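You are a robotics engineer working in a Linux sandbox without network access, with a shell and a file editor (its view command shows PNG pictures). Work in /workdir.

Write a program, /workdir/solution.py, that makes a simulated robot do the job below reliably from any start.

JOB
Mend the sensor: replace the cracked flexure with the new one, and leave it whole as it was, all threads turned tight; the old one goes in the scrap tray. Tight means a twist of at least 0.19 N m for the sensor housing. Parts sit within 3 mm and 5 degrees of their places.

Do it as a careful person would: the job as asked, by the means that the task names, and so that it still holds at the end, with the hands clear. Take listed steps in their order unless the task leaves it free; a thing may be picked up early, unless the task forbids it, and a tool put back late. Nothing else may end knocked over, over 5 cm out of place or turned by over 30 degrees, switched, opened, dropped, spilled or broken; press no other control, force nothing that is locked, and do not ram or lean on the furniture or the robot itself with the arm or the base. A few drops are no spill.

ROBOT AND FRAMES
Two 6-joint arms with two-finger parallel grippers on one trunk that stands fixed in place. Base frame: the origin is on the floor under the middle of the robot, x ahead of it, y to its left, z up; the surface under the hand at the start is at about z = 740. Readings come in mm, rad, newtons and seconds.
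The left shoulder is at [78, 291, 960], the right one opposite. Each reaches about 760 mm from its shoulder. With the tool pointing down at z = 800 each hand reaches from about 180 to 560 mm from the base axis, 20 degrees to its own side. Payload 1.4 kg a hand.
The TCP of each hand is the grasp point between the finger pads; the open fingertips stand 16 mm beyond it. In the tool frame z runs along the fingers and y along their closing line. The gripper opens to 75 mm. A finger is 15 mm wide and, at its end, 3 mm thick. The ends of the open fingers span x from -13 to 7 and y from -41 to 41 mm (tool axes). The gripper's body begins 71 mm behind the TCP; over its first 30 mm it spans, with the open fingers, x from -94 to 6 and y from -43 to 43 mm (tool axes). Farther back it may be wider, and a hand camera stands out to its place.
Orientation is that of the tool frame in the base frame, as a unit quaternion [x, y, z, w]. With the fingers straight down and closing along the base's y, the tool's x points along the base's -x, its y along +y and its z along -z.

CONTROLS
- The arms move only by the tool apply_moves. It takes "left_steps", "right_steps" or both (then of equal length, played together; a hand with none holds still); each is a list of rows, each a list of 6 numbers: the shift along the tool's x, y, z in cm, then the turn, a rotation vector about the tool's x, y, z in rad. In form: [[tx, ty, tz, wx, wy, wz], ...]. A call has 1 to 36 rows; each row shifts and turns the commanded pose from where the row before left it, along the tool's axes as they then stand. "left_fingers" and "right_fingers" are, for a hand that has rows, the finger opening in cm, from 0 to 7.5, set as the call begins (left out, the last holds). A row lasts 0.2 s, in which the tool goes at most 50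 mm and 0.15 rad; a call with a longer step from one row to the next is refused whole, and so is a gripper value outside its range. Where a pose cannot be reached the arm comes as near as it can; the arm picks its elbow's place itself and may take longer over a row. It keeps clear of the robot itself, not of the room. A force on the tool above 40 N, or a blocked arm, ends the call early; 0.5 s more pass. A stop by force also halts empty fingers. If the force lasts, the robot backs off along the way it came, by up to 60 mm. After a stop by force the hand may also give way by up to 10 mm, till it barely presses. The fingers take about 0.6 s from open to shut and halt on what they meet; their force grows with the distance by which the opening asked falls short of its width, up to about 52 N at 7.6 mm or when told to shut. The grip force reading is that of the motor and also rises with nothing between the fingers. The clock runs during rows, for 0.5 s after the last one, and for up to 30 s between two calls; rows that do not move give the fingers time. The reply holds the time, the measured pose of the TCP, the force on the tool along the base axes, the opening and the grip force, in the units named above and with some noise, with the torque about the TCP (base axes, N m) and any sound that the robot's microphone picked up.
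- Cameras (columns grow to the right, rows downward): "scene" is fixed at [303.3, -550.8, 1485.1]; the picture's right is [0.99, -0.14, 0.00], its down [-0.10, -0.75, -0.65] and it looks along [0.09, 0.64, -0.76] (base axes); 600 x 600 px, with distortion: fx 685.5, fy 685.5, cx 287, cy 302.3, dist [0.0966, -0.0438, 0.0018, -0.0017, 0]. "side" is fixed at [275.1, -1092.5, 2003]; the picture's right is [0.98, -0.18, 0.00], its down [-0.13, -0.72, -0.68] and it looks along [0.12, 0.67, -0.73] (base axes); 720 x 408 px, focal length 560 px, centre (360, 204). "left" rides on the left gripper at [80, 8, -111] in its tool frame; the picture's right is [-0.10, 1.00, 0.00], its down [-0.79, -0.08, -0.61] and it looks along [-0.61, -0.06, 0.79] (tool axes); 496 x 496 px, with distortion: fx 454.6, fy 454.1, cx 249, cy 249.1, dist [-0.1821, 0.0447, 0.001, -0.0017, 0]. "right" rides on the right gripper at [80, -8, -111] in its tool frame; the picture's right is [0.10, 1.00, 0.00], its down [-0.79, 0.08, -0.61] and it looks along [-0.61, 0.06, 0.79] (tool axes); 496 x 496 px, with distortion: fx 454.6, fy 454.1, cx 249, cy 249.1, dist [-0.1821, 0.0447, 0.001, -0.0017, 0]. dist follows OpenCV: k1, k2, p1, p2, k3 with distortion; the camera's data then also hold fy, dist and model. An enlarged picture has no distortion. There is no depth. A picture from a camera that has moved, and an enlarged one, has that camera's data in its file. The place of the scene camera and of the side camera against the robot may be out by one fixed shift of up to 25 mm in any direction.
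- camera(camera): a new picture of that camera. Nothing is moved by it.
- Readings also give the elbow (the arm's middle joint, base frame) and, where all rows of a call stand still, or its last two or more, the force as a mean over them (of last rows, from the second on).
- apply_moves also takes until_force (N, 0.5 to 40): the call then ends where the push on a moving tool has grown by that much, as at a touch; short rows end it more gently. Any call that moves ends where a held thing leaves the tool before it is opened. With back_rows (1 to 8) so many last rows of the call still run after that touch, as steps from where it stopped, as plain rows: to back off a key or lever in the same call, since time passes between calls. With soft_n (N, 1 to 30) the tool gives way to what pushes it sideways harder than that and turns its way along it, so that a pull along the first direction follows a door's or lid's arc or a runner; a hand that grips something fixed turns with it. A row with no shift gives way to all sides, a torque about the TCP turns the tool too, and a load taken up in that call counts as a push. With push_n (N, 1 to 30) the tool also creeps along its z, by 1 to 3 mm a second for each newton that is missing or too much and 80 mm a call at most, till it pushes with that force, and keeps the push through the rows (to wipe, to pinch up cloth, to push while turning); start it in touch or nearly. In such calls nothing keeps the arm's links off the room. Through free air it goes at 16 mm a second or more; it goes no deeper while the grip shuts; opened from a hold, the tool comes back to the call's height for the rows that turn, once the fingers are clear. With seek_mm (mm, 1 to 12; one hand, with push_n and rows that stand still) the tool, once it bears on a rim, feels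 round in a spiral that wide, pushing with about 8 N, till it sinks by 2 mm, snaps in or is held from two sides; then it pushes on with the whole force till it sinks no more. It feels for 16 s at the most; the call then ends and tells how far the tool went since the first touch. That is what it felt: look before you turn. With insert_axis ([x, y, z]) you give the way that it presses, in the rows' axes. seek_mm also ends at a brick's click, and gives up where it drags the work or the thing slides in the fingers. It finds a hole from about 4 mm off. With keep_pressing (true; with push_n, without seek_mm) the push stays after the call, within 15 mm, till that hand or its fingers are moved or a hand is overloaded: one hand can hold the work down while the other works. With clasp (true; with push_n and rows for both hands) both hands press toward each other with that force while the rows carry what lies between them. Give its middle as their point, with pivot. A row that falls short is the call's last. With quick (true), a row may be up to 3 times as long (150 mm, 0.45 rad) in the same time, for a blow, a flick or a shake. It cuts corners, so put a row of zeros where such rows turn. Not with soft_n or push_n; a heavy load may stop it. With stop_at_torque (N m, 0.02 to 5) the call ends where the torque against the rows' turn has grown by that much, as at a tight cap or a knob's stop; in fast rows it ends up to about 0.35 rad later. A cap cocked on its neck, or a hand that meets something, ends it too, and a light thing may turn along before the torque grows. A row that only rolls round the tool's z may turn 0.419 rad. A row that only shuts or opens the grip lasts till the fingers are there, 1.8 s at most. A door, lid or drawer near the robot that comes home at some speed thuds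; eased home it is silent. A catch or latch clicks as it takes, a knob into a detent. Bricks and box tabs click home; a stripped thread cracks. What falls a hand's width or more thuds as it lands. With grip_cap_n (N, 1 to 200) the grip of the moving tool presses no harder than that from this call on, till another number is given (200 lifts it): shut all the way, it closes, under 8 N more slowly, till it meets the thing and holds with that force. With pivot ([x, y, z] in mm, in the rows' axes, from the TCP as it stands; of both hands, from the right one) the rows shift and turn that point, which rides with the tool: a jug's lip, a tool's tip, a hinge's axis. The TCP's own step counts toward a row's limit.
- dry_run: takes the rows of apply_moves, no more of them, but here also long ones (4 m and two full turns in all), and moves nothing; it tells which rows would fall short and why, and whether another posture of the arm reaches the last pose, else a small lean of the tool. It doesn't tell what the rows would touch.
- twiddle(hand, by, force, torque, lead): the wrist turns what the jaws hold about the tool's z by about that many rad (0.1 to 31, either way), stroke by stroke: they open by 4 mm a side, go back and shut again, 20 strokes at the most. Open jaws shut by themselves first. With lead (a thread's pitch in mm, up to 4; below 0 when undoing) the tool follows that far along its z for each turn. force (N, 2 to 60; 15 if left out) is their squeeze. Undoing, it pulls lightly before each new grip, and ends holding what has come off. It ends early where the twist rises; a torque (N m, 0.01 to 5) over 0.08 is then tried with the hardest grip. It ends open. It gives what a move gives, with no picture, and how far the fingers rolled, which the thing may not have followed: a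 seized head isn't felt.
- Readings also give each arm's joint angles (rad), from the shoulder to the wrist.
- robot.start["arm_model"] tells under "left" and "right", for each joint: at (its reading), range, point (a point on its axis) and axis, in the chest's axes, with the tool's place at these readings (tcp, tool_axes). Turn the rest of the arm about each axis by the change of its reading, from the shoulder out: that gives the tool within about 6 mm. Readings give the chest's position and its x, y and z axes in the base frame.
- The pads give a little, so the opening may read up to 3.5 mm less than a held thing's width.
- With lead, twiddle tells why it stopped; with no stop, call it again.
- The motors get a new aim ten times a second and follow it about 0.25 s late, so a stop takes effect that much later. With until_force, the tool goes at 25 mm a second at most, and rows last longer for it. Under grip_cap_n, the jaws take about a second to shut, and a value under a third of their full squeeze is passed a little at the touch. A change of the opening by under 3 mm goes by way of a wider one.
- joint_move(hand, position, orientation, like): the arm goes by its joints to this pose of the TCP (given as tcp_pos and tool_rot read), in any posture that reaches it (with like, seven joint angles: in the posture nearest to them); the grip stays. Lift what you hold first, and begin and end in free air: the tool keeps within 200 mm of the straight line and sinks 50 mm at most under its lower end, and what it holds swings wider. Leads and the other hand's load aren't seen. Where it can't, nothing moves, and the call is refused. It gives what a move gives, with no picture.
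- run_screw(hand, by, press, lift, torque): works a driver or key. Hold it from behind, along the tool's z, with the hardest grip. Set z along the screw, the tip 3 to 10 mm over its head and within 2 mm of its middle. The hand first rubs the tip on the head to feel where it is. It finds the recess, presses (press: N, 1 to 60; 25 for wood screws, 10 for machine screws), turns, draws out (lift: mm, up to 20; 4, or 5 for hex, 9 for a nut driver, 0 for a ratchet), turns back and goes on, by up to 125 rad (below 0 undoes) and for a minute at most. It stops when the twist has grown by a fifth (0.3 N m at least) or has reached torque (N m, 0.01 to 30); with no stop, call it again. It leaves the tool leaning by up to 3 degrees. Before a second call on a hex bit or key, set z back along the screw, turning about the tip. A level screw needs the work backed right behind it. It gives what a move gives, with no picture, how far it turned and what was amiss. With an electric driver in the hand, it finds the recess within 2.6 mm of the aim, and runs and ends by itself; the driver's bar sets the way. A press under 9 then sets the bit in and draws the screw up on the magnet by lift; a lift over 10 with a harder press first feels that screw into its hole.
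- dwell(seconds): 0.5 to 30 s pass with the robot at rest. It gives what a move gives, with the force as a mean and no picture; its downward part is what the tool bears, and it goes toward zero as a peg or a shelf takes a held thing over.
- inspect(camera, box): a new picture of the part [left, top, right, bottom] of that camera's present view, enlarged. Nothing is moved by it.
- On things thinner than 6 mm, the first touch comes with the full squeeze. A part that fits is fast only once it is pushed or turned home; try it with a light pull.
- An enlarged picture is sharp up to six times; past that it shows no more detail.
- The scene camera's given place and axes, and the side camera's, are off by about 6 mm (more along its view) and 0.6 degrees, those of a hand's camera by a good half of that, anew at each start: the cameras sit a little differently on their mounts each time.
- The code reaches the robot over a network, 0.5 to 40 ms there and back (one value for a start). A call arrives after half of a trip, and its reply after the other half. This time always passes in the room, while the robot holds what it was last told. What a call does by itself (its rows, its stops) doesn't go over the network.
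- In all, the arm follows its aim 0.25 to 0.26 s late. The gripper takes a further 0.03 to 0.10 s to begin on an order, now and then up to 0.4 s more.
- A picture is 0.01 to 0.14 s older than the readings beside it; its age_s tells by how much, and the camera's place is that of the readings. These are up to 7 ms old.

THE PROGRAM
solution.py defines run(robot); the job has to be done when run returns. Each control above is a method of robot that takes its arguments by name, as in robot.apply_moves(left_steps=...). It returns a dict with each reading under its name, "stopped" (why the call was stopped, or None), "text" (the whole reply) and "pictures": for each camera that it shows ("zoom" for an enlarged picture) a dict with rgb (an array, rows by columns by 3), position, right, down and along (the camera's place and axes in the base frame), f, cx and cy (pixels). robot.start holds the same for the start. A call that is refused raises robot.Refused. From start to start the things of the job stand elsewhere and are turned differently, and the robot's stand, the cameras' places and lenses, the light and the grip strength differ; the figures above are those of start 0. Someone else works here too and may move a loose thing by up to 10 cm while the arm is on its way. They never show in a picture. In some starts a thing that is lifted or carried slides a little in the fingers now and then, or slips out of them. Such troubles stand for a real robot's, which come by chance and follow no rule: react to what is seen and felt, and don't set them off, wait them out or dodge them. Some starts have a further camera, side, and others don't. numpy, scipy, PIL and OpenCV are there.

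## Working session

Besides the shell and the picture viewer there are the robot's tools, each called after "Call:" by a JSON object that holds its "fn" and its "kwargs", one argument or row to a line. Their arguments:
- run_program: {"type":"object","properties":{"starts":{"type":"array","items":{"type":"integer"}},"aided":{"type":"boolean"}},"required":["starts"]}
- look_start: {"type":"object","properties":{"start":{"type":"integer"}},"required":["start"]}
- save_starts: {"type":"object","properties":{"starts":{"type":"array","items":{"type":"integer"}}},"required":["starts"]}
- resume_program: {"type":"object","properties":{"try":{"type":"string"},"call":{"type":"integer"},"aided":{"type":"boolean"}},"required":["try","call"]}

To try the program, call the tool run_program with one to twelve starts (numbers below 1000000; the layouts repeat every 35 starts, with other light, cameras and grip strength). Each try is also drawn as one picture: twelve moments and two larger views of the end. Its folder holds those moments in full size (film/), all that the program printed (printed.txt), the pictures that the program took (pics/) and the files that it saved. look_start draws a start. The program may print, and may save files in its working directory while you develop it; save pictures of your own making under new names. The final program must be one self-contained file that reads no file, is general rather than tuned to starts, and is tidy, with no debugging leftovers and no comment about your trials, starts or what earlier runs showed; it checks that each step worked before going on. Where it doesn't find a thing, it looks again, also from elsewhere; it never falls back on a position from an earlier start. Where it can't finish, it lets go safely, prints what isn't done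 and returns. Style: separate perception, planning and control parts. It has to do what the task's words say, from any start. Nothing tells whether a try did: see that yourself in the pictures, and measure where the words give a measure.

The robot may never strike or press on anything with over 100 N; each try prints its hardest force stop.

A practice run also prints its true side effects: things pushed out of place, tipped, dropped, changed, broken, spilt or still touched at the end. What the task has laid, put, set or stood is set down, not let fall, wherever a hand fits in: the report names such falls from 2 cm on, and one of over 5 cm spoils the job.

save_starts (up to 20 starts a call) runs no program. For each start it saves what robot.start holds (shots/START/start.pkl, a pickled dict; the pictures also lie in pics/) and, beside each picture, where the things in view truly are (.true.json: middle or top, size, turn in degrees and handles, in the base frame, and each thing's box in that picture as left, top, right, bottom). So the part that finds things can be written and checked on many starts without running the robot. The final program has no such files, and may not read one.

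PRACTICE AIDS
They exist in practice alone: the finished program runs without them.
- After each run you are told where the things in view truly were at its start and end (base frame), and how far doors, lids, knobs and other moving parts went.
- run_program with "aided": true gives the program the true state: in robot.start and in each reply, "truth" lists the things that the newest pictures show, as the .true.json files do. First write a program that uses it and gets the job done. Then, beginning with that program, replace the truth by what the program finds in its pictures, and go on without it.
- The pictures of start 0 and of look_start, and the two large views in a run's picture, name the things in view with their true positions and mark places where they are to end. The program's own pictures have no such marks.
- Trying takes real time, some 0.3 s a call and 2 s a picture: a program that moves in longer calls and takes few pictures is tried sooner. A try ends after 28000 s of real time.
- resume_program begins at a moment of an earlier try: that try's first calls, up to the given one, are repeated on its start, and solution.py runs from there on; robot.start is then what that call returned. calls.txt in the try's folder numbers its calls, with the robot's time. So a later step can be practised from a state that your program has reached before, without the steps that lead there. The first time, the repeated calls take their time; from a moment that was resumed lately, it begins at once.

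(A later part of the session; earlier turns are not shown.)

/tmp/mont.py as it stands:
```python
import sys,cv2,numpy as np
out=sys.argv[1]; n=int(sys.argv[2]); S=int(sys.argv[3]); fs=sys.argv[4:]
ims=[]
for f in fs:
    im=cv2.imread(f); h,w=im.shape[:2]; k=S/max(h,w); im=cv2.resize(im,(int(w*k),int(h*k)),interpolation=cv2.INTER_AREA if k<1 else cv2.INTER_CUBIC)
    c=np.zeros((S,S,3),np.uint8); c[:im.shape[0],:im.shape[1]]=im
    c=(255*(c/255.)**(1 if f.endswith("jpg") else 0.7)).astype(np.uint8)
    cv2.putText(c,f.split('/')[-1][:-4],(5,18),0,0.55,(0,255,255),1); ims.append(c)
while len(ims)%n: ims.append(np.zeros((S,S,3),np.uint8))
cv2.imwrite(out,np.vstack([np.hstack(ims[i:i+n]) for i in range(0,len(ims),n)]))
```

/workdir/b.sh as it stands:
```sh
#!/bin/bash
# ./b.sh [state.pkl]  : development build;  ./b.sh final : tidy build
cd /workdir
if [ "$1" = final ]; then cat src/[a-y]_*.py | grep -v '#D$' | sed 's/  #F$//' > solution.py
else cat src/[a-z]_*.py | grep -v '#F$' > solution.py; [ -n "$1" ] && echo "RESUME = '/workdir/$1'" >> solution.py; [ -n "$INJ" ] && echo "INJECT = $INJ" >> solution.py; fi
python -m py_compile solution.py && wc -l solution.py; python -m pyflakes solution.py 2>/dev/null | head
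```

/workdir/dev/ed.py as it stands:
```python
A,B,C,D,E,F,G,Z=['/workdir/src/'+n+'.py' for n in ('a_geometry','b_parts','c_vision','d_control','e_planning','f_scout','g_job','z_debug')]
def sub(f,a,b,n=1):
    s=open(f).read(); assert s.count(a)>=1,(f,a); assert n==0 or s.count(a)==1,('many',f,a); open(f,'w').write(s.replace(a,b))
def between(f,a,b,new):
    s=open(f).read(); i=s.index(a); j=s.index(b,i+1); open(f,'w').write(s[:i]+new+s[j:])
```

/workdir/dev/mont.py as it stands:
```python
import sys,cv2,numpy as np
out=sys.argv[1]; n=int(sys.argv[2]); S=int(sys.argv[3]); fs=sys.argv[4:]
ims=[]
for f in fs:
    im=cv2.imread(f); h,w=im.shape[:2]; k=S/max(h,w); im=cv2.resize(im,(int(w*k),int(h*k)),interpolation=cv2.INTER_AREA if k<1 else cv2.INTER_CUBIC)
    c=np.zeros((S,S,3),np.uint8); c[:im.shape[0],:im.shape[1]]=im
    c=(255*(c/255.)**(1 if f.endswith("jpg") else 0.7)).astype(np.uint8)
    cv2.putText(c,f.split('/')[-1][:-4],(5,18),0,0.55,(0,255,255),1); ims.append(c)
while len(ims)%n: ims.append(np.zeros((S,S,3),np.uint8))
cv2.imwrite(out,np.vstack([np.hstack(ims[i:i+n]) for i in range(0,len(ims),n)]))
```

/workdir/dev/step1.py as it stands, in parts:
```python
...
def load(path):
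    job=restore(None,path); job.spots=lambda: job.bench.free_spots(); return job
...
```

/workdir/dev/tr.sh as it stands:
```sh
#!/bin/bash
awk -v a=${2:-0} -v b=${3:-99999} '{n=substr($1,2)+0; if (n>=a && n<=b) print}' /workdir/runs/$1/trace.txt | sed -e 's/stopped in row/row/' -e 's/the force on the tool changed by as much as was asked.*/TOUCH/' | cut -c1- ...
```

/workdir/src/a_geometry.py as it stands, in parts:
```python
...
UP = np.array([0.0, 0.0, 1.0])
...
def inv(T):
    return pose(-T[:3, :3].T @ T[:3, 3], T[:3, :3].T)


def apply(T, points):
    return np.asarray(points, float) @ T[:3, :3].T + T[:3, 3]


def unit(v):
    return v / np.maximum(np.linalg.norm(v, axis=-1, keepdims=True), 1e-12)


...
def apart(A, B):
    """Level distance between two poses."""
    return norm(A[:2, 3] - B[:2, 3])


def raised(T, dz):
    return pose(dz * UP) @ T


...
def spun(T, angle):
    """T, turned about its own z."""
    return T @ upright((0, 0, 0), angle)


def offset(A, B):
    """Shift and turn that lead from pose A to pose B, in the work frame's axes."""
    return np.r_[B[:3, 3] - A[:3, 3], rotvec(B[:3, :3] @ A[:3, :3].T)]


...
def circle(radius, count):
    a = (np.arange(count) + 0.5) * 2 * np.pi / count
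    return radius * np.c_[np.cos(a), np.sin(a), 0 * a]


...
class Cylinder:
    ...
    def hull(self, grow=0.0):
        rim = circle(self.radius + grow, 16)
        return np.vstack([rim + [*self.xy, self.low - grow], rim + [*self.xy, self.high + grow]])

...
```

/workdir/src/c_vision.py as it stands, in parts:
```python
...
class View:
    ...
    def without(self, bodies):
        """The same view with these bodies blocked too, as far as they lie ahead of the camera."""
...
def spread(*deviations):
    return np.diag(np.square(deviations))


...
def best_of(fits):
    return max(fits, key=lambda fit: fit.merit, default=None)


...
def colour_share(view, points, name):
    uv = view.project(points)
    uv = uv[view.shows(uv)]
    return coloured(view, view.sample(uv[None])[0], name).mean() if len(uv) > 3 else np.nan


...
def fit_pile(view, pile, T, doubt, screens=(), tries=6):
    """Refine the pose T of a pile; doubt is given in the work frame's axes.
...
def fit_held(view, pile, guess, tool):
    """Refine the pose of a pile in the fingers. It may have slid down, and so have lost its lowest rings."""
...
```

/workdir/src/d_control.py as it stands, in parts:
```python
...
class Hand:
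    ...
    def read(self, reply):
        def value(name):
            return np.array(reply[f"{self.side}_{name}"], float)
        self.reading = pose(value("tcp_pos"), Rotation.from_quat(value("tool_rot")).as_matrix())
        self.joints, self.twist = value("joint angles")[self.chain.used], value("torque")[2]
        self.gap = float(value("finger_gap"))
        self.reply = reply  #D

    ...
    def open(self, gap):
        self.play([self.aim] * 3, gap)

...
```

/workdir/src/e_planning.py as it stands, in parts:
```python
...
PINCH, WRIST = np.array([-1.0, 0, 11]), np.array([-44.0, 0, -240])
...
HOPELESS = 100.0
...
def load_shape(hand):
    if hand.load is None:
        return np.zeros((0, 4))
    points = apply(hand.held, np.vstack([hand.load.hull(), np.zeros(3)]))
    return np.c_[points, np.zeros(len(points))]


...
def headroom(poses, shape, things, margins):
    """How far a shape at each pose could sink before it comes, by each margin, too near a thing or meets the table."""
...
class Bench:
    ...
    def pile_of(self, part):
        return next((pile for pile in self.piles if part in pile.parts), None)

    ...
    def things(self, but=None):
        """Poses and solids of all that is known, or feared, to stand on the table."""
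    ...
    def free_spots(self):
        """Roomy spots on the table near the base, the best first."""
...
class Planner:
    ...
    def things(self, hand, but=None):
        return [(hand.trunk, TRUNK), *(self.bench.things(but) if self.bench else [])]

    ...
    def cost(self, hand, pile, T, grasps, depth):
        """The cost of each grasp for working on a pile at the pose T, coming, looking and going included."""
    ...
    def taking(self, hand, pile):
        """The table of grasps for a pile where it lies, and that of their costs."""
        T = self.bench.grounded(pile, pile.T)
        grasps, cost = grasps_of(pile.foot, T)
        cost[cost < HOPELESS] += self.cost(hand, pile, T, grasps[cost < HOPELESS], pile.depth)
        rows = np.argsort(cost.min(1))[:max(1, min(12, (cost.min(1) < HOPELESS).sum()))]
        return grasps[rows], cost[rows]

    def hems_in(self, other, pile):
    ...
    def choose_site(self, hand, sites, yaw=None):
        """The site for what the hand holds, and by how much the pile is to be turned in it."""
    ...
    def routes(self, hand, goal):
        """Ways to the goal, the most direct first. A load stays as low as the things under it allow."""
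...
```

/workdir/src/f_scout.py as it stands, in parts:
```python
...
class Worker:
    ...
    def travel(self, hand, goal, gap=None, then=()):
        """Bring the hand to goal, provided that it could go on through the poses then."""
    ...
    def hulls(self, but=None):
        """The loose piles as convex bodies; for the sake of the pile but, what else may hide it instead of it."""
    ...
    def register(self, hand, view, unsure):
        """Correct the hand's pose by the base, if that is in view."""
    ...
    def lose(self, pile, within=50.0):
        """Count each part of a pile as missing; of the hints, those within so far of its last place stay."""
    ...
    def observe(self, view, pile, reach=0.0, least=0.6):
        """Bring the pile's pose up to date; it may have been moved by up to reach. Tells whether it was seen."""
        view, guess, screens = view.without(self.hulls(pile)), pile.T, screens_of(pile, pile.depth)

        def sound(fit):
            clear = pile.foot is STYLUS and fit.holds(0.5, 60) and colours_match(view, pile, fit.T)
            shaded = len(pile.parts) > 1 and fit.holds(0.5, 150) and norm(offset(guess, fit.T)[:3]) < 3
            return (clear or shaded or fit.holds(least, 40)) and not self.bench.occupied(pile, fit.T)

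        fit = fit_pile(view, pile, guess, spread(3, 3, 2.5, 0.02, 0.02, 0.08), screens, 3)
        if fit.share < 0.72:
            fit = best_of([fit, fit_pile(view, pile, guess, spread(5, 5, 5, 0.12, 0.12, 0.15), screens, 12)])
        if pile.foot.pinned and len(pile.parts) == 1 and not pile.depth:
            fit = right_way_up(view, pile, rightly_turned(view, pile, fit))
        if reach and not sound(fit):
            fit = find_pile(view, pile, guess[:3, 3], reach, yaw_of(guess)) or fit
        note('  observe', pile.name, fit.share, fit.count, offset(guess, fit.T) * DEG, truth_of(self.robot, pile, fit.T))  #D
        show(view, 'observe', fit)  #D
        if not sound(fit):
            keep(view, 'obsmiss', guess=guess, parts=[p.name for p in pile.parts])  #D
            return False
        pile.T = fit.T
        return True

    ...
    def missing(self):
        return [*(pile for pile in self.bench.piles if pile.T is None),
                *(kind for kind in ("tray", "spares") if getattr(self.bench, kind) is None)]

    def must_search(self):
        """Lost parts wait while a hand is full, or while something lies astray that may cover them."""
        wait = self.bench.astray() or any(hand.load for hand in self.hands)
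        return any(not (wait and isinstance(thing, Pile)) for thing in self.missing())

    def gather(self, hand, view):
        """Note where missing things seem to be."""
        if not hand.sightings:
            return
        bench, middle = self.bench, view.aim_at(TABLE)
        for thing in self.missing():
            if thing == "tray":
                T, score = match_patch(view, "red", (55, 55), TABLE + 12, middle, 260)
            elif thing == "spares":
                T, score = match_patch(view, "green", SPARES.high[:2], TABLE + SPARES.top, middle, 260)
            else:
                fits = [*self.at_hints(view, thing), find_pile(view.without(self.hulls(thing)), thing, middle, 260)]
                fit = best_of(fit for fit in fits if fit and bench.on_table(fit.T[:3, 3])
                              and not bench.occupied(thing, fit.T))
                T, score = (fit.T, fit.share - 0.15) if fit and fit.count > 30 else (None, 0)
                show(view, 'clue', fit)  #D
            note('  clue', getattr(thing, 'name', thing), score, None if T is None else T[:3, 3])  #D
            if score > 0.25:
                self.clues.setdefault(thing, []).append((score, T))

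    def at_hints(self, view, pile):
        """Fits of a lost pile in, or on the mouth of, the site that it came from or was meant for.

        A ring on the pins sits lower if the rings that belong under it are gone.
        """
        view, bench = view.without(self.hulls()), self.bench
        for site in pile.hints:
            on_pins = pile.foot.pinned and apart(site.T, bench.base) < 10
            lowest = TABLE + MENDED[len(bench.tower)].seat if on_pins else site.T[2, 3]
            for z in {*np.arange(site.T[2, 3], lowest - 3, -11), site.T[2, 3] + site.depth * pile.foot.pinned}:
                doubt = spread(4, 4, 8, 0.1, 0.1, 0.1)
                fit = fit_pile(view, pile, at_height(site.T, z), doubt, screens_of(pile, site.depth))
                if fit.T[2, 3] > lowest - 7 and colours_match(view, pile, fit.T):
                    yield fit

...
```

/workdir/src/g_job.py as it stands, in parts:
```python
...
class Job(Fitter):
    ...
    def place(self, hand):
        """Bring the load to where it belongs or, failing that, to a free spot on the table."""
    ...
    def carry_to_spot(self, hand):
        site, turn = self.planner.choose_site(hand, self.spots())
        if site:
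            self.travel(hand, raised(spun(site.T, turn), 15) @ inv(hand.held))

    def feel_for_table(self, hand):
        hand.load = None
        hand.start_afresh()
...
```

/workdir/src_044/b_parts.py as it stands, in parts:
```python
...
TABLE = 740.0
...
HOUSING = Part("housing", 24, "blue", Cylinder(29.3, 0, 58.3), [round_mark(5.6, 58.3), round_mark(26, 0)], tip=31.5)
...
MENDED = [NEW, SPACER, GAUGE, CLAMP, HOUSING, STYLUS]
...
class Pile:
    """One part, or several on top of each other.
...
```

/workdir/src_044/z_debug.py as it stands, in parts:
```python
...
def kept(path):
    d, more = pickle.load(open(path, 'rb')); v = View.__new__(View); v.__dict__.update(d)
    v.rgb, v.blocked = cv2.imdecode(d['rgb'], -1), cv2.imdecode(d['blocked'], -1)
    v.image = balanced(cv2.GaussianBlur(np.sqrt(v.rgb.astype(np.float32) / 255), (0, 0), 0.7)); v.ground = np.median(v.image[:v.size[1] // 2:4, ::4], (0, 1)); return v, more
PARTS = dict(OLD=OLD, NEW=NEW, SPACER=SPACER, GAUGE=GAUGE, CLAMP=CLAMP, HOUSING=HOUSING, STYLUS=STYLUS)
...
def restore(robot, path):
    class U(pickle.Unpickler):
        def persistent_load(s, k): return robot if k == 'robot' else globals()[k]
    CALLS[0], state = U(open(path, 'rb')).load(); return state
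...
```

```bash
cd /workdir; W=215 dev/tr.sh 045_start158 84 92;  W=215 dev/tr.sh 045_start153 129 135; W=215 dev/tr.sh 045_start154 123 129;W=215 dev/tr.sh 045_start154 211 218; W=215 dev/tr.sh 045_start155 207 212; grep -E "clue|viewpoint" runs/045_start158/log.txt | awk '{n=substr($1,2)+0; if (n>=87 && n<=125) print}' | cut -c1-120 | head -30; d=runs/045_start158/dbg;  python dev/mont.py /tmp/m.png 4 480 $(ls $d/*recover.jpg | head -1) $(ls $d/*clue.jpg | awk -F/ '{n=substr($4,1,4)+0; if (n>87) print}' | head -2) $d/0125_*observe.jpg
```

```text
[84 184s] r n=5 p_cap_n=28 fingers=0 p=[377.4  -8.  818.6] lag=[-0.3 -1.2 -2.7 -0.4 -0.3 -0.1] yaw=-58 F=[-0.6, 0.2, -0.9] T=[0.09, -0.07, -0.04] gap=57.4  
[85 190s] r n=27 _torque=0.3 p=[381.  -12.3 820. ] lag=[-1.   0.4 -1.8  0.1 -0.1 -0.7] yaw=142 F=[4.3, 3.9, -0.7] T=[0.01, 0.02, -0.03] gap=57.4  
[86 191s] r n=6 l_force=12 p=[381.1 -13.7 830.7] lag=[-1.  -1.  -4.1  0.  -0.1 -0.6] yaw=142 F=[2.0, 2.0, -2.1] T=[0.04, -0.04, -0.04] gap=57.4  
[87 193s] r n=12 l_force=15 p=[381.8 -13.  861.7] lag=[ -0.3  -0.2 -25.7  -0.1  -0.2  -0.4] yaw=142 F=[2.0, 2.7, 0.1] T=[-0.02, 0.02, 0.01] gap=27.5 row 8 (right hand): the held thing left the tool; the commanded po
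[89 195s] r n=3  p=[381.9 -13.  861.5] lag=[ 0.1  0.  -0.2  0.1 -0.  -0. ] yaw=142 F=[1.0, 2.7, 0.0] T=[-0.01, -0.02, 0.0] gap=0.0  
[90 196s] r n=3 fingers=7.5 p=[381.7 -13.2 861.3] lag=[-0.1 -0.2 -0.4  0.   0.   0. ] yaw=142 F=[2.6, 2.6, 0.3] T=[0.0, 0.03, 0.04] gap=74.9  
[91 198s] r n=5  p=[388.3 -20.2 908.2] lag=[-1.1 -0.9 -2.2  0.   0.1 -0.2] yaw=142 F=[-0.7, 0.1, -2.3] T=[-0.01, 0.01, 0.0] gap=74.9  
[129 252s] l n=7 l_force=12 p=[429.  121.2 792.8] lag=[ 0.1 -0.2 -1.  -0.2  0.1 -0.4] yaw=-121 F=[-0.5, 0.1, 1.4] T=[0.0, -0.01, -0.02] gap=66.4  
[131 253s] l n=2  p=[430.5 122.9 793. ] lag=[ 0.5  0.3 -1.8 -0.3 -0.1 -0.3] yaw=-121 F=[-4.3, 1.0, 1.2] T=[0.0, -0.01, -0.06] gap=66.4  
[132 255s] l n=5 p_cap_n=40 fingers=0 p=[430.4 122.6 793.7] lag=[ 0.4 -0.  -1.1 -0.1  0.1 -0.1] yaw=-121 F=[0.0, -0.7, 2.8] T=[0.05, 0.06, 0.0] gap=49.0  
[133 258s] l n=14 l_force=15 p=[430.9 123.4 854.7] lag=[ 0.9  0.8 -1.2 -0.2  0.3  0.1] yaw=-121 F=[-0.1, -0.1, -0.7] T=[0.01, -0.01, 0.01] gap=2.2 row 14 (left hand): the held thing left the tool; the commanded pose
[135 260s] l n=3  p=[429.9 123.9 853.6] lag=[-1.   0.5 -1.1  0.2  0.4 -0.1] yaw=-121 F=[3.6, -1.3, -0.6] T=[0.03, 0.03, 0.02] gap=0.0  
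[123 254s] l n=2  p=[448.6  90.6 807.5] lag=[ 0.5 -0.7  2.7 -0.6 -0.2  0. ] yaw=-130 F=[-0.7, 0.5, 2.0] T=[0.02, 0.03, -0.03] gap=66.4  
[124 256s] l n=5 p_cap_n=40 fingers=0 p=[448.1  90.2 805.6] lag=[ 0.1 -1.2  0.8 -0.5 -0.2  0. ] yaw=-130 F=[4.9, -1.7, 1.9] T=[-0.02, 0.13, -0.03] gap=49.4  
[125 259s] l n=11 l_force=15 p=[447.   90.8 851.8] lag=[-1.  -0.6 -2.2 -0.4 -0.1  0.1] yaw=-130 F=[1.4, -0.6, -3.9] T=[-0.05, -0.03, -0.02] gap=49.4  
[128 263s] l n=22  p=[397.9 211.3 834.2] lag=[  53.6 -138.6   46.3    0.1   -0.4  -36.6] yaw=-96 F=[-3.7, 0.5, 0.0] T=[0.0, -0.05, 0.02] gap=10.5 row 13 (left hand): the held thing left the tool; the commanded pose 
[212 433s] l n=7 l_force=12 p=[414.5 156.4 772.7] lag=[-1.9  0.9  0.3  0.4 -0.2 -0.5] yaw=81 F=[-0.1, 0.2, 2.1] T=[0.05, -0.01, -0.03] gap=61.8  
[214 434s] l n=2  p=[414.1 155.7 771.7] lag=[-2.8 -0.3 -0.9 -0.2  0.3 -0.6] yaw=82 F=[2.2, 0.8, -0.1] T=[0.0, 0.03, 0.01] gap=61.8  
[215 435s] l n=2  p=[414.8 156.1 772.8] lag=[-3.  -1.  -0.9 -0.2  0.5 -0.6] yaw=82 F=[3.0, -0.3, -1.4] T=[-0.01, 0.01, -0.02] gap=61.8  
[216 437s] l n=5 p_cap_n=40 fingers=0 p=[414.7 156.5 772.9] lag=[-3.1 -0.6 -0.7 -0.2  0.3 -0.5] yaw=82 F=[4.1, -0.4, 0.7] T=[-0.04, 0.08, 0.03] gap=49.4  
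[217 439s] l n=5 l_force=15 p=[416.6 156.9 789.6] lag=[-1.3 -0.2 -1.  -0.2  0.3 -0.3] yaw=82 F=[-0.3, 0.5, -0.1] T=[-0.01, -0.01, -0.02] gap=12.2 row 5 (left hand): the held thing left the tool; the commanded pose i
[207 379s] r n=5 p_cap_n=40 fingers=0 p=[ 404.  -160.6  764.9] lag=[-1.3 -1.9 -0.7 -0.2  0.1 -0.1] yaw=-42 F=[3.1, 0.6, 0.0] T=[0.0, 0.02, 0.03] gap=49.5  
[208 381s] r n=5 l_force=15 p=[ 403.  -161.1  780. ] lag=[-2.2 -2.4 -2.6 -0.4  0.5 -0. ] yaw=-42 F=[0.3, -0.3, -3.9] T=[0.05, -0.04, 0.02] gap=49.5  
[211 384s] r n=16  p=[382.8 -76.8 849.8] lag=[  8.6 -46.9 -20.2  -0.5  -0.4 -28.7] yaw=11 F=[2.8, 1.7, -0.4] T=[-0.01, 0.09, 0.05] gap=11.3 row 12 (right hand): the held thing left the tool; the commanded pose is no
[92 198s 297] viewpoint right [379.59 -11.07 740.  ] 0.15 [307.62 -89.03 925.55]
[95 203s 303]   clue housing 0.18 [614.7  198.59 769.09]
[95 203s 303] viewpoint right [249.56 -13.65 740.  ] 0.15 [ 199.23 -107.05  925.55]
[98 207s 308]   clue housing 0 None
[98 207s 308] viewpoint right [ 293.87 -202.69  740.  ] 0.60 [ 241.01 -259.15  939.26]
[101 211s 313]   clue housing 0 None
[101 211s 313] viewpoint right [285.23 177.21 740.  ] 0.15 [248.77  77.57 925.55]
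[104 216s 318]   clue housing 0 None
[104 216s 318] viewpoint right [ 453.38 -179.06  740.  ] 0.15 [ 355.18 -219.24  925.55]
[107 220s 328]   clue housing 0 None
[107 220s 328] viewpoint right [445.64 160.85 740.  ] 0.60 [368.13  53.32 907.68]
[110 228s 335]   clue housing 0.25 [614.56 197.13 767.2 ]
[110 228s 336] viewpoint right [489.5   -8.19 740.  ] 0.15 [407.46 -75.48 925.55]
[113 232s 341]   clue housing 0 None
[113 232s 342] viewpoint right [ 230.   -244.96  740.  ] 1.36 [ 212.1  -320.2   939.26]
[116 237s 349]   clue housing 0 None
[116 237s 349] viewpoint right [230.   214.92 740.  ] 0.18 [205.95 111.59 925.55]
[119 243s 354]   clue housing 0 None
[119 243s 354] viewpoint right [379.59 -11.07 740.  ] 0.25 [391.03 -80.32 877.49]
[122 247s 359]   clue housing 0.70 [380.01 -17.73 774.14]
[122 247s 359] viewpoint right [380.01 -17.73 774.14] 1.15 [386.6  -68.31 843.64]
[125 251s 366]   clue housing 0 None
```

View /tmp/m.png

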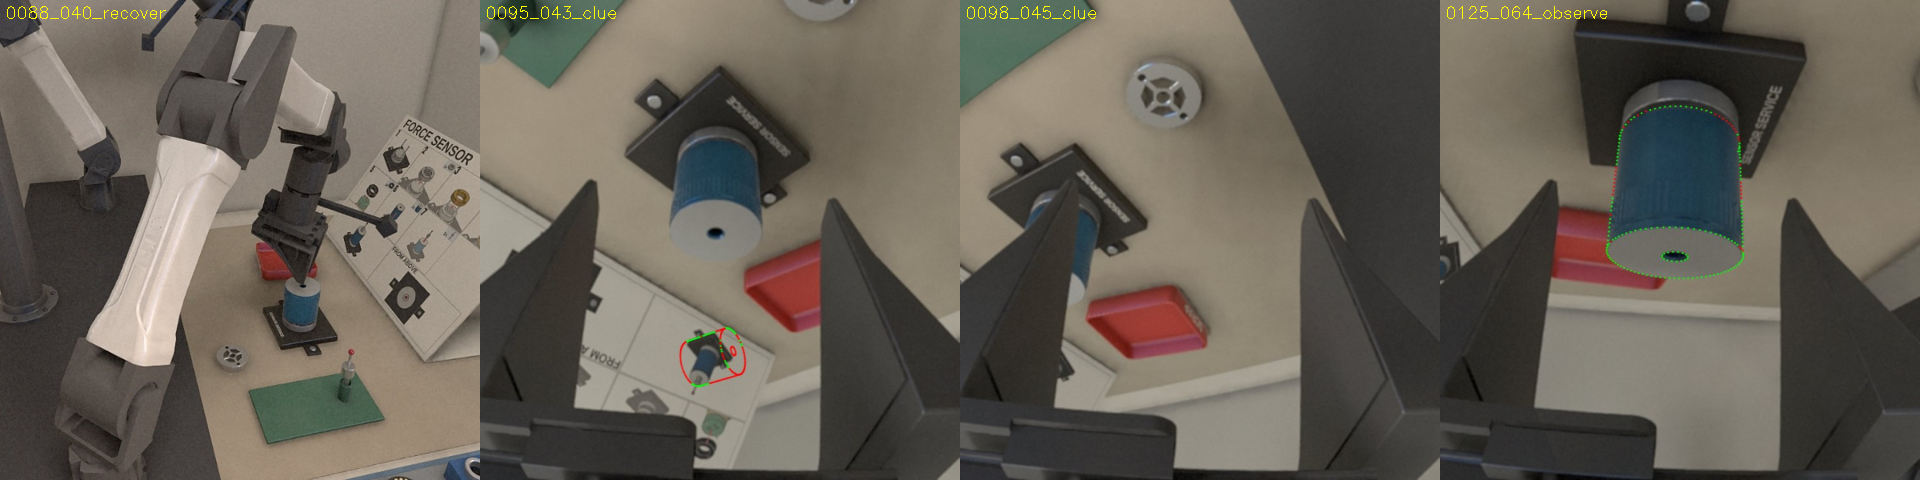

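```bash
cd /workdir; grep -n "^def \|^class " src/c_vision.py | tr '\n' ' ' | cut -c1-1500; echo; sed -n '/^class Fit/,/^def base_model/p' src/c_vision.py | head -150; sed -n '/^def fit_pile/,/^def rightly/p' src/c_vision.py | head -90
```

```text
5:class View: 91:def edge_set(groups): 97:def round_model(solids, marks=(), screens=(), boxes=()): 116:def base_model(tower, unsure=()): 131:def on_finger(points, gap, side): 135:def finger_model(gap): 146:def block_gripper(view, tool, gap): 154:def spread(*deviations): 158:def turned(doubt, R): 164:class Fit: 222:def best_of(fits): 226:def best_fit(view, model, guess, doubt, pivot=(0, 0, 0), tries=8, enough=0.85, credit=lambda T: 1.0): 242:def fit_mount(view, mount, gap): 254:def hues(colours): 260:def balanced(image): 270:def coloured(view, colours, name): 281:def colour_share(view, points, name): 287:def skin(part, eye): 298:def colours_match(view, pile, T): 314:def striking(view, colours, name): 319:def likeness(view, part, T): 332:def lid_matches(view, T, eye): 346:def peaks(score, count, spacing): 356:def match_outline(view, mark, centre, half, yaws=(0.0,), step=1.0, count=4): 379:def match_patch(view, colour, size, z, centre, half, step=3.0): 394:def find_base(view, tower, yaws, unsure=()): 413:def slid(view, point, z): 419:def screens_of(pile, depth): 424:def band_share(view, part, T): 432:def fit_pile(view, pile, T, doubt, screens=(), tries=6): 446:def fit_held(view, pile, guess, tool): 461:def hangs_under(view, ring, pile, T): 469:def rightly_turned(view, pile, fit): 477:def find_standing(view, pile, centre, half, lean, yaw): 492:def find_lying(view, pile, centre, half): 514:def ranked(view, part, fits): 518:def bears_gauges(view, T, z): 534:def right_way_up(view, p

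class Fit:
    """Pose T of a model in the work frame, found by drawing its edges onto the picture's.

    The guess holds with the covariance doubt (three shifts, three turns about the point pivot,
    in the model's axes). share tells how many of the edges in view were found.
    """

    def __init__(self, view, model, guess, doubt, reaches, pivot=(0, 0, 0), start=np.zeros(6)):
        pivot, prior, camera = np.array(pivot, float), np.linalg.inv(doubt), inv(view.place)
        self.T, self.share, self.count, self.cov = self.stepped(guess, start, pivot), 0.0, 0, doubt
        slack = max(0.8, 0.33 * view.focal[0] / max(50.0, norm(apply(camera @ guess, pivot))))
        for reach in np.array(reaches) * slack / 0.8:
            P, uv, normals, polarity = self.edges(view, model)
            if len(P) < 12:
                return
            shift, contrast = view.edge_near(uv, normals, polarity, reach)
            found, trust = uv + shift[:, None] * normals, np.clip((contrast - 0.004) / 0.016, 0, 1)
            for scale in np.maximum(reach * np.array([0.5, 0.4, 0.3]), 0.6 * slack):
                local = camera @ self.T
                Q = apply(local, P)
                uv = view.pixels(Q)
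                miss = ((found - uv) * normals).sum(1)
                G = ((view.pixels(Q + 0.01 * local[:3, :3].T[:, None]) - uv) * normals).sum(2).T / 0.01
                J, weight = np.c_[G, np.cross(P - pivot, G)], trust / (1 + (miss / scale) ** 2) ** 2 / scale ** 2
                drift = inv(guess) @ self.T
                H = J.T @ (J * weight[:, None]) + prior
                pull = prior @ np.r_[apply(drift, pivot) - pivot, rotvec(drift[:3, :3])]
                self.T = self.stepped(self.T, np.linalg.solve(H, J.T @ (weight * miss) - pull), pivot)
        good = (np.abs(((found - view.project(apply(self.T, P))) * normals).sum(1)) < 1.3 * slack) & (trust > 0.15)
        self.points, self.good = P, good
        if pull @ doubt @ pull < 30:
            self.share, self.count, self.cov = good.mean(), int(good.sum()), np.linalg.inv(H)

    @staticmethod
    def stepped(T, step, pivot):
        return T @ pose(step[:3] + pivot, rot(step[3:])) @ pose(-pivot)

    def holds(self, share, count):
        return self.share >= share and self.count >= count

    @property
    def merit(self):
        return self.count * self.share ** 2

    def edges(self, view, model):
        local = inv(view.place) @ self.T
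        P, N, polarity = model(inv(local)[:3, 3])
        Q, M = apply(local, P), N @ local[:3, :3].T
        uv = view.pixels(Q)
        normals = unit(view.pixels(Q + 0.1 * unit(np.cross(M, Q))) - uv)[:, ::-1] * [1, -1]
        normals *= np.sign(((view.pixels(Q + 0.1 * M) - uv) * normals).sum(1))[:, None]
        seen = view.shows(uv) & (Q[:, 2] > 10)
        return P[seen], uv[seen], normals[seen], polarity[seen]


NARROW, WIDE = (4, 3, 2, 1.5, 1.5), (14, 10, 7, 5, 3, 2, 1.5, 1.5)


def best_of(fits):
    return max(fits, key=lambda fit: fit.merit, default=None)


def best_fit(view, model, guess, doubt, pivot=(0, 0, 0), tries=8, enough=0.85, credit=lambda T: 1.0):
    """Fit from the guess and from poses scattered round it, until one explains the picture well.

    credit rates a pose by other signs than the edges.
    """
    rng, best = np.random.default_rng(0), None
    scattered = ((WIDE[1:], 0.7 * rng.multivariate_normal(np.zeros(6), doubt)) for _ in range(tries))
    for reaches, start in [(NARROW, np.zeros(6)), (WIDE, np.zeros(6)), *scattered]:
        if start.any() and best.share > enough:
            break
        fit = Fit(view, model, guess, doubt, reaches, pivot, start)
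        fit.share *= credit(fit.T)
        best = best_of([best or fit, fit])
    return best


def fit_mount(view, mount, gap):
    """The tool as its own camera sees it, from the outline of the open fingers."""
    doubt, tool = spread(4, 4, 4, 0.003, 0.003, 0.003), view.place @ inv(mount)
    return best_of([Fit(view, finger_model(gap), tool, doubt, WIDE[2:], mount[:3, 3], np.r_[shift, 0, 0, 0])
                    for shift in itertools.product((-5, 0, 5), (-4, 0, 4), (-4, 4))])


# ---- colours

TABLE_HUES = (0.12, -0.19)


def hues(colours):
    """log(red / green) and log(blue / green)."""
    level = np.log(colours ** 2 + 0.008)
    return level[..., 0] - level[..., 1], level[..., 2] - level[..., 1]


def balanced(image):
    """The picture without its colour cast, which the table shows."""
    red, blue = hues(image)
    table = (np.abs(red - TABLE_HUES[0]) < 0.3) & (np.abs(blue - TABLE_HUES[1]) < 0.3) & (image.mean(2) > 0.45)
    if table.mean() < 0.05:
        return image
    cast = np.array([np.median(red[table]) - TABLE_HUES[0], 0, np.median(blue[table]) - TABLE_HUES[1]])
    return image * np.exp(-cast / 2).astype(np.float32)


def coloured(view, colours, name):
    """Which colours from the view are of this kind."""
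    red, blue = hues(colours)
    kinds = {"red": red > 0.65, "blue": (red < -0.2) & (blue > 0.1), "green": (red < -0.12) & (blue <= 0.1),
             "warm": (red > 0.12) & (red <= 0.65) & (blue < -0.38)}
    kinds["plain"] = ~np.any(list(kinds.values()), 0)
    kinds["pale"] = kinds["plain"] & (colours.mean(-1) > 0.6 * view.ground.mean())
    kinds["ruby"] = kinds["red"] | ((red > 0.4) & ~kinds["warm"])  # so small that it mixes with what is round it
    return kinds[name]


def colour_share(view, points, name):
    uv = view.project(points)
    uv = uv[view.shows(uv)]
    return coloured(view, view.sample(uv[None])[0], name).mean() if len(uv) > 3 else np.nan


def skin(part, eye):
    """Points of a part that show its colour from eye, in its own frame."""
    if part is STYLUS:
        points = RUBY.centre + 2.0 * RUBY.sides(eye)[1]
        seen = in_sight(points, eye, part.solids[:-1], 0.4)
        return points[seen] if seen.any() else points
    ends = [circle(part.body.radius - 2.5, 40) + z * UP for z in (0, part.height) if part.pinned or z == 0]
    points = np.vstack([circle(part.body.radius, 60) + part.middle, *ends])
    return points[in_sight(points, eye, part.solids, -0.45)]


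def colours_match(view, pile, T):
    """Whether each part of the pile shows its colour, were the pile at T."""
    eye = apply(inv(T), view.place[:3, 3])
    if pile.foot is STYLUS:
        shaft = apply(T, np.outer(np.arange(36, 80, 2), UP))
        return likeness(view, STYLUS, T) > 0.85 and colour_share(view, shaft, "plain") > 0.5
    for part in pile.parts:
        rise = (part.seat - pile.foot.seat) * UP
        points = skin(part, eye - rise) + rise
        if colour_share(view, apply(T, points[in_sight(points, eye, pile.solids, -0.45)]), part.colour) < 0.25:
            return False
    if pile.foot is HOUSING:
        return lid_matches(view, T, eye)
    return abs(unit(eye - pile.foot.middle)[2]) > 0.25  # seen edge-on, a ring looks like any block


def fit_pile(view, pile, T, doubt, screens=(), tries=6):
    """Refine the pose T of a pile; doubt is given in the work frame's axes.

    In a stack, the gauge board's green band tells the rings' edges apart.
    """
    def credit(T):
        if GAUGE not in pile.parts or len(pile.parts) == 1:
            return 1.0
        return 0.55 + 0.6 * np.nan_to_num(band_share(view, GAUGE, T @ pile.place_of(GAUGE)), nan=0.75)

    model = round_model(pile.solids, pile.marks, screens)
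    return best_fit(view, model, T, turned(doubt, T[:3, :3].T), pile.foot.middle, tries, credit=credit)


def fit_held(view, pile, guess, tool):
    """Refine the pose of a pile in the fingers. It may have slid down, and so have lost its lowest rings."""
    axes = rot(yaw_of(tool) * UP)
    fit = fit_pile(view, pile, guess, turned(spread(0.4, 0.3, 1.5, 0.008, 0.02, 0.03), axes), tries=1)
    for slide in range(0, int(pile.foot.height - pile.foot.tip), 8):
        if fit.share < 0.7:
            other = fit_pile(view, pile, raised(guess, -slide), turned(spread(4, 1.5, 6, 0.04, 0.15, 0.15), axes))
            fit = other if other.merit > 1.4 * fit.merit else fit
    if len(pile.parts) > 1 and fit.share < 0.7:
        rest = fit_held(view, Pile(pile.parts[1:], None), guess, tool)
        rest.T = rest.T @ inv(pile.place_of(pile.parts[1]))
        return best_of([fit, rest])
    return rightly_turned(view, pile, fit) if pile.foot.pinned and len(pile.parts) == 1 and fit.share < 0.8 else fit


def hangs_under(view, ring, pile, T):
    """Whether the colour and the edges of a further ring show under a pile at T."""
    whole, T = Pile([ring, *pile.parts], None), T @ pile.place_of(ring)
    fit = Fit(view, round_model(whole.solids, whole.marks), T, spread(0.4, 0.4, 0.6, 0.006, 0.006, 0.006), NARROW)
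    edges = fit.good[fit.points[:, 2] < ring.height - 2] if fit.share else np.zeros(0)
    return len(edges) > 20 and edges.mean() + band_share(view, ring, T) > 1.57


def rightly_turned(view, pile, fit):
```

```bash
cd /workdir; python - <<'EOF'
exec(open('dev/ed.py').read())
sub(E, '''    points = apply(hand.held, np.vstack([hand.load.hull(), np.zeros(3)]))
''', '''    if hand.blind:  # it may hang from the fingertips by its edge
        return np.array([[*PINCH, np.hypot(hand.load.width, hand.load.height) + 6]])
    points = apply(hand.held, np.vstack([hand.load.hull(), np.zeros(3)]))
''')
sub(G, '''        if site:
            self.travel(hand, raised(spun(site.T, turn), 15) @ inv(hand.held))
''', '''        if site:
            goal = spun(site.T, turn) @ inv(hand.held)
            room = headroom(goal[None], load_shape(hand), self.bench.things(), (10,))[0, 0]
            self.travel(hand, raised(goal, 15 - room))
''')
sub(F, '''        for thing in self.missing():
            for _ in range(3):
''', '''        for thing in self.missing():
            for _ in range(3 * self.must_search()):
''')
sub(F, '''        A ring on the pins sits lower if the rings that belong under it are gone.
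        """
        view, bench = view.without(self.hulls()), self.bench
        for site in pile.hints:
            on_pins = pile.foot.pinned and apart(site.T, bench.base) < 10
            lowest = TABLE + MENDED[len(bench.tower)].seat if on_pins else site.T[2, 3]
''', '''        A part over the base may have slid down as far as the parts under it allow.
        """
        view, bench = view.without(self.hulls()), self.bench
        for site in pile.hints:
            seat = bench.seat(MENDED[len(bench.tower)] if pile.foot.pinned else pile.foot)
            lowest = (seat if apart(site.T, bench.base) < 10 else site).T[2, 3]
''')
sub(F, '''            for z in {*np.arange(site.T[2, 3], lowest - 3, -11), site.T[2, 3] + site.depth * pile.foot.pinned}:
''', '''            for z in {*np.arange(site.T[2, 3], lowest + 4, -11), lowest, site.T[2, 3] + site.depth * pile.foot.pinned}:
''')
sub(F, '''            fit = best_of([fit, fit_pile(view, pile, guess, spread(5, 5, 5, 0.12, 0.12, 0.15), screens, 12)])
''', '''            other = fit_pile(view, pile, guess, spread(5, 5, 5, 0.12, 0.12, 0.15), screens, 12)
            fit = other if other.merit > fit.merit * (1.3 if sound(fit) and not pile.fallen else 1.0) else fit
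''')
sub(E, '''        cost[cost < HOPELESS] += self.cost(hand, pile, T, grasps[cost < HOPELESS], pile.depth)
''', '''        cost[cost < HOPELESS] += self.cost(hand, pile, T, grasps[cost < HOPELESS], pile.depth)
        if len(pile.parts) > 1:  # seen from straight above, the rings of a stack hide each other
            cost += 12 * np.maximum(grasps[..., 2, 0], 0)
''')
EOF
./b.sh; cat dev/lib.py | head -20; cat > /tmp/t.py <<'EOF'
exec(open('/workdir/dev/lib.py').read())
job = restore(None, 'runs/045_start150/states/173.pkl')
pile = [p for p in job.bench.piles if len(p.parts) > 1][0]
for n in (176, 178, 181, 183, 185):
    v, more = kept(f'runs/045_start150/views/{n:04d}_sight.pkl')
    h = job.hands[0]
    g = pile.T
    job.register(h, v, ()) if 0 else None
    print(n, v.place[:3,3].round(1), (more['tool'] @ h.mount)[:3,3].round(1))
    for sp, t in ((spread(3, 3, 2.5, 0.02, 0.02, 0.08), 3), (spread(5, 5, 5, 0.12, 0.12, 0.15), 12)):
        f = fit_pile(v.without(job.hulls(pile)), pile, g, sp, (), t)
        print('   ', round(f.share, 2), f.count, (offset(g, f.T) * DEG).round(1))
EOF
cd /workdir; python /tmp/t.py
```

```text
2588 solution.py
import glob,sys,time,json
for _f in sorted(glob.glob('/workdir/src/*.py')): exec(compile(''.join(l if not l.rstrip().endswith('#F') else '\n' for l in open(_f)),_f,'exec'))
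def draw(view,fits,k=1.5):
    im=cv2.resize((255*(view.rgb[:,:,::-1]/255.)**0.7).astype(np.uint8),None,fx=k,fy=k,interpolation=cv2.INTER_CUBIC)
    for f in fits:
        if f is None or not hasattr(f,'points'): continue
        for (u,v),g in zip(view.project(apply(f.T,f.points)),f.good):
            cv2.circle(im,(int(((u+.5)*k-.5)*16),int(((v+.5)*k-.5)*16)),13,(0,255,0) if g else (0,0,255),-1,cv2.LINE_AA,4)
    return im
def sheet(ims,n,S,out='/tmp/m.png'):
    ims=[cv2.resize(i,(S,S),interpolation=cv2.INTER_AREA) for i in ims]
    while len(ims)%n: ims.append(np.zeros((S,S,3),np.uint8))
    cv2.imwrite(out,np.vstack([np.hstack(ims[i:i+n]) for i in range(0,len(ims),n)]))
176 [215.2  27.9 955.9] [215.2  27.9 955.9]
    0.83 203 [-0.7  1.2 -1.3  2.9 -3.4 -3.4]
    0.78 190 [ 0.7  2.5  0.2  5.6 -6.  -1.8]
178 [200.6  21.2 913.3] [200.6  21.2 913.3]
    0.38 185 [-2.1 -0.7 -1.8  2.6  0.1  0.5]
    0.63 160 [ 3.9  1.9 -4.9  6.6 -8.4 -0.7]
181 [228.6  -7.7 955.7] [228.6  -7.7 955.7]
    0.82 194 [-1.6  1.7  0.4  3.1 -2.4 -4.4]
    0.86 167 [-2.4  3.7  0.5  6.9 -0.6 -3.7]
183 [217.1   7.3 917.8] [217.1   7.3 917.8]
    0.79 202 [-2.6  0.7  0.7  2.   0.3 -4.6]
    0.85 161 [ 1.2  1.5 -1.8  3.3 -5.7 -4.5]
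185 [209.1  11.5 892.5] [209.1  11.5 892.5]
    0.45 213 [-3.1  0.3  0.2  1.7  0.1 -4. ]
    0.46 220 [-3.   0.4  0.1  2.   0.  -4. ]
```

```bash
cd /workdir; sed -n '/^def band_share/,/^def fit_pile/p' src/c_vision.py; grep -n "band_share" src/*.py; grep -n "def sides" -A8 src/a_geometry.py | head -30
```

```text
def band_share(view, part, T):
    """How much of the side of a ring shows its colour, were the ring at T."""
    out = circle(1.0, 40)
    out = out[out @ unit(apply(inv(T), view.place[:3, 3])) > 0.25]
    band = np.vstack([out * part.body.radius + share * part.height * UP for share in (0.25, 0.7)])
    return colour_share(view, apply(T, band), part.colour)


def fit_pile(view, pile, T, doubt, screens=(), tries=6):
src/c_vision.py:424:def band_share(view, part, T):
src/c_vision.py:440:        return 0.55 + 0.6 * np.nan_to_num(band_share(view, GAUGE, T @ pile.place_of(GAUGE)), nan=0.75)
src/c_vision.py:466:    return len(edges) > 20 and edges.mean() + band_share(view, ring, T) > 1.57
src/f_scout.py:96:            return overlap < -1 or (overlap < 2 and not band_share(view, part, fit.T @ place) > 0.5)
224:    def sides(self, eye, step=2.0):
225-        """Points and outward normals of the two straight outlines."""
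226-        o = eye[:2] - self.xy
227-        z = np.arange(self.low + 1, self.high - 0.99, step) if norm(o) > 1.05 * self.radius else np.zeros(0)
228-        half = np.arccos(min(1.0, self.radius / max(norm(o), 1e-9)))
229-        a = np.repeat(np.arctan2(o[1], o[0]) + np.array([-half, half]), len(z))
230-        N = np.c_[np.cos(a), np.sin(a), 0 * a]
231-        return N * self.radius + np.c_[np.tile(self.xy, (len(a), 1)), np.tile(z, 2)], N
232-
--
249:    def sides(self, eye, step=1.0):
250-        way = unit(eye - self.centre)
251-        level = unit(np.cross(UP + 1e-6, way))
252-        N = circle(1.0, int(2 * np.pi * self.radius / step)) @ np.array([level, np.cross(way, level), way])
253-        return self.centre + self.radius * N, N
254-
255-
256-def in_sight(points, eye, solids, grow=0.0, reach=1.0):
257-    """Which points no solid hides; with reach=inf, which have none behind them either."""
```

```bash
cd /workdir; python - <<'EOF'
exec(open('dev/ed.py').read())
sub(C, '''    out = out[out @ unit(apply(inv(T), view.place[:3, 3])) > 0.25]
''', '''    out = out[(out * unit(apply(inv(T), view.place[:3, 3]) - out * part.body.radius)).sum(1) > 0.17]
''')
EOF
./b.sh; python /tmp/t.py; cat > /tmp/t2.py <<'EOF'
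exec(open('/workdir/dev/lib.py').read())
import os
print(sorted(os.listdir('runs/045_start158/states'), key=lambda s:int(s[:-4]))[:8])
job = restore(None, 'runs/045_start158/states/91.pkl')
pile = job.bench.pile_of(HOUSING)
print([h.T[:3,3] for h in pile.hints])
v, more = kept('runs/045_start158/views/0095_sight.pkl')
for f in job.at_hints(v, pile): print(f.share, f.count, f.T[:3,3])
job = restore(None, 'runs/045_start154/states/335.pkl')
h = job.hands[0]; pile = h.load; pile.T = h.pose @ h.held; job.lose(pile); h.blind = True
site, turn = job.planner.choose_site(h, job.bench.free_spots()); print(site.T[:3,3])
goal = spun(site.T, turn) @ inv(h.held)
room = headroom(goal[None], load_shape(h), job.bench.things(), (10,))[0, 0]; print(goal[:3,3], room)
print(np.array([w[:3,3] for w in job.planner.routes(h, raised(goal, 15 - room))[0]]).round())
EOF
python /tmp/t2.py; rm -f log.txt
```

```text
2588 solution.py
176 [215.2  27.9 955.9] [215.2  27.9 955.9]
    0.83 203 [-0.7  1.2 -1.3  2.9 -3.4 -3.4]
    0.78 190 [ 0.7  2.5  0.2  5.6 -6.  -1.8]
178 [200.6  21.2 913.3] [200.6  21.2 913.3]
    0.52 140 [-1.  -0.3 -2.4  2.7 -1.1 -0.7]
    0.63 160 [ 3.9  1.9 -4.9  6.6 -8.4 -0.7]
181 [228.6  -7.7 955.7] [228.6  -7.7 955.7]
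    0.82 194 [-1.6  1.7  0.4  3.1 -2.4 -4.4]
    0.86 167 [-2.4  3.7  0.5  6.9 -0.6 -3.7]
183 [217.1   7.3 917.8] [217.1   7.3 917.8]
    0.79 202 [-2.6  0.7  0.7  2.   0.3 -4.6]
    0.85 161 [ 1.2  1.5 -1.8  3.3 -5.7 -4.5]
185 [209.1  11.5 892.5] [209.1  11.5 892.5]
    0.82 213 [-3.1  0.3  0.2  1.7  0.1 -4. ]
    0.83 220 [-3.   0.4  0.1  2.   0.  -4. ]
['0.pkl', '20.pkl', '31.pkl', '41.pkl', '92.pkl', '125.pkl', '138.pkl', '146.pkl']Traceback (most recent call last):
  File "/tmp/t2.py", line 4, in <module>
    job = restore(None, 'runs/045_start158/states/91.pkl')
  File "/workdir/src/z_debug.py", line 63, in restore
    CALLS[0], state = U(open(path, 'rb')).load(); return state
                        ~~~~^^^^^^^^^^^^
FileNotFoundError: [Errno 2] No such file or directory: 'runs/045_start158/states/91.pkl'
```

```bash
cd /workdir; sed -i 's/out \* part.body.radius)).sum(1) > 0.17/out * part.body.radius)).sum(1) > 0.27/' src/c_vision.py; python /tmp/t.py | sed -n 4,6p; sed -i 's#states/91.pkl#states/92.pkl#' /tmp/t2.py; python /tmp/t2.py | tail -n +2 | tr '\n' ' ' | cut -c1-1200; cat > /tmp/t3.py <<'EOF'
exec(open('/workdir/dev/lib.py').read())
new = band_share
def old(view, part, T):
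    out = circle(1.0, 40)
    out = out[out @ unit(apply(inv(T), view.place[:3, 3])) > 0.25]
    band = np.vstack([out * part.body.radius + share * part.height * UP for share in (0.25, 0.7)])
    return colour_share(view, apply(T, band), part.colour)
import re
names = {p.name: p for p in PARTS.values()}
res = []
for run in sorted(glob.glob('runs/04[45]_start*')):
    ns = [int(l[1:].split()[0]) for l in open(run + '/log.txt') if 'hold brass spacer + gauge' in l][:5:2]
    for n in ns:
        v, m = kept(f'{run}/views/{n:04d}_sight.pkl')
        pile = Pile([names[k] for k in m['load']], None); r = []
        for band_share in (old, new):
            f = fit_held(v, pile, m['tool'] @ m['held'], m['tool']); r.append(f)
        d = offset(r[0].T, r[1].T) * DEG
        res.append(r[1].share - r[0].share)
        if abs(d).max() > 0.5 or abs(res[-1]) > 0.06: print(run, n, round(r[0].share, 2), round(r[1].share, 2), d.round(1))
print(len(res), np.mean(res), np.min(res))
EOF
python /tmp/t3.py; rm -f log.txt
```

```text
178 [200.6  21.2 913.3] [200.6  21.2 913.3]
    0.69 185 [-2.1 -0.7 -1.8  2.6  0.1  0.5]
    0.63 160 [ 3.9  1.9 -4.9  6.6 -8.4 -0.7]
[array([378.66, -11.73, 780.42])] 0.8512820512820513 166 [377.31 -14.96 772.17] 0.8615384615384616 168 [376.86 -15.4  772.98] [566.13 143.49 740.  ] [561.63 143.56 762.84] -44.394732833569265 [[379. 348. 794.]  [379. 348. 807.]  [379. 348. 820.]  [379. 348. 833.]  [379. 348. 846.]  [379. 348. 846.]  [392. 335. 846.]  [405. 322. 846.]  [418. 308. 846.]  [431. 295. 846.]  [444. 282. 846.]  [456. 268. 846.]  [469. 254. 846.]  [481. 241. 846.]  [493. 227. 846.]  [505. 213. 846.]  [517. 199. 846.]  [528. 185. 851.]  [539. 171. 851.]  [551. 157. 851.]  [562. 144. 851.]  [562. 144. 837.]  [562. 144. 822.]] 
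runs/044_start137 116 0.83 0.71 [-1.1 -1.  -0.9 -0.6 -0.5  1.6]
runs/044_start145 110 0.87 0.94 [0. 0. 0. 0. 0. 0.]
runs/044_start148 131 0.79 0.86 [0. 0. 0. 0. 0. 0.]
66 0.015804374512485536 -0.11551677240478886
```

```bash
cd /workdir; ./b.sh; rm -rf src_046; cp -r src src_046
```

```text
2588 solution.py
```

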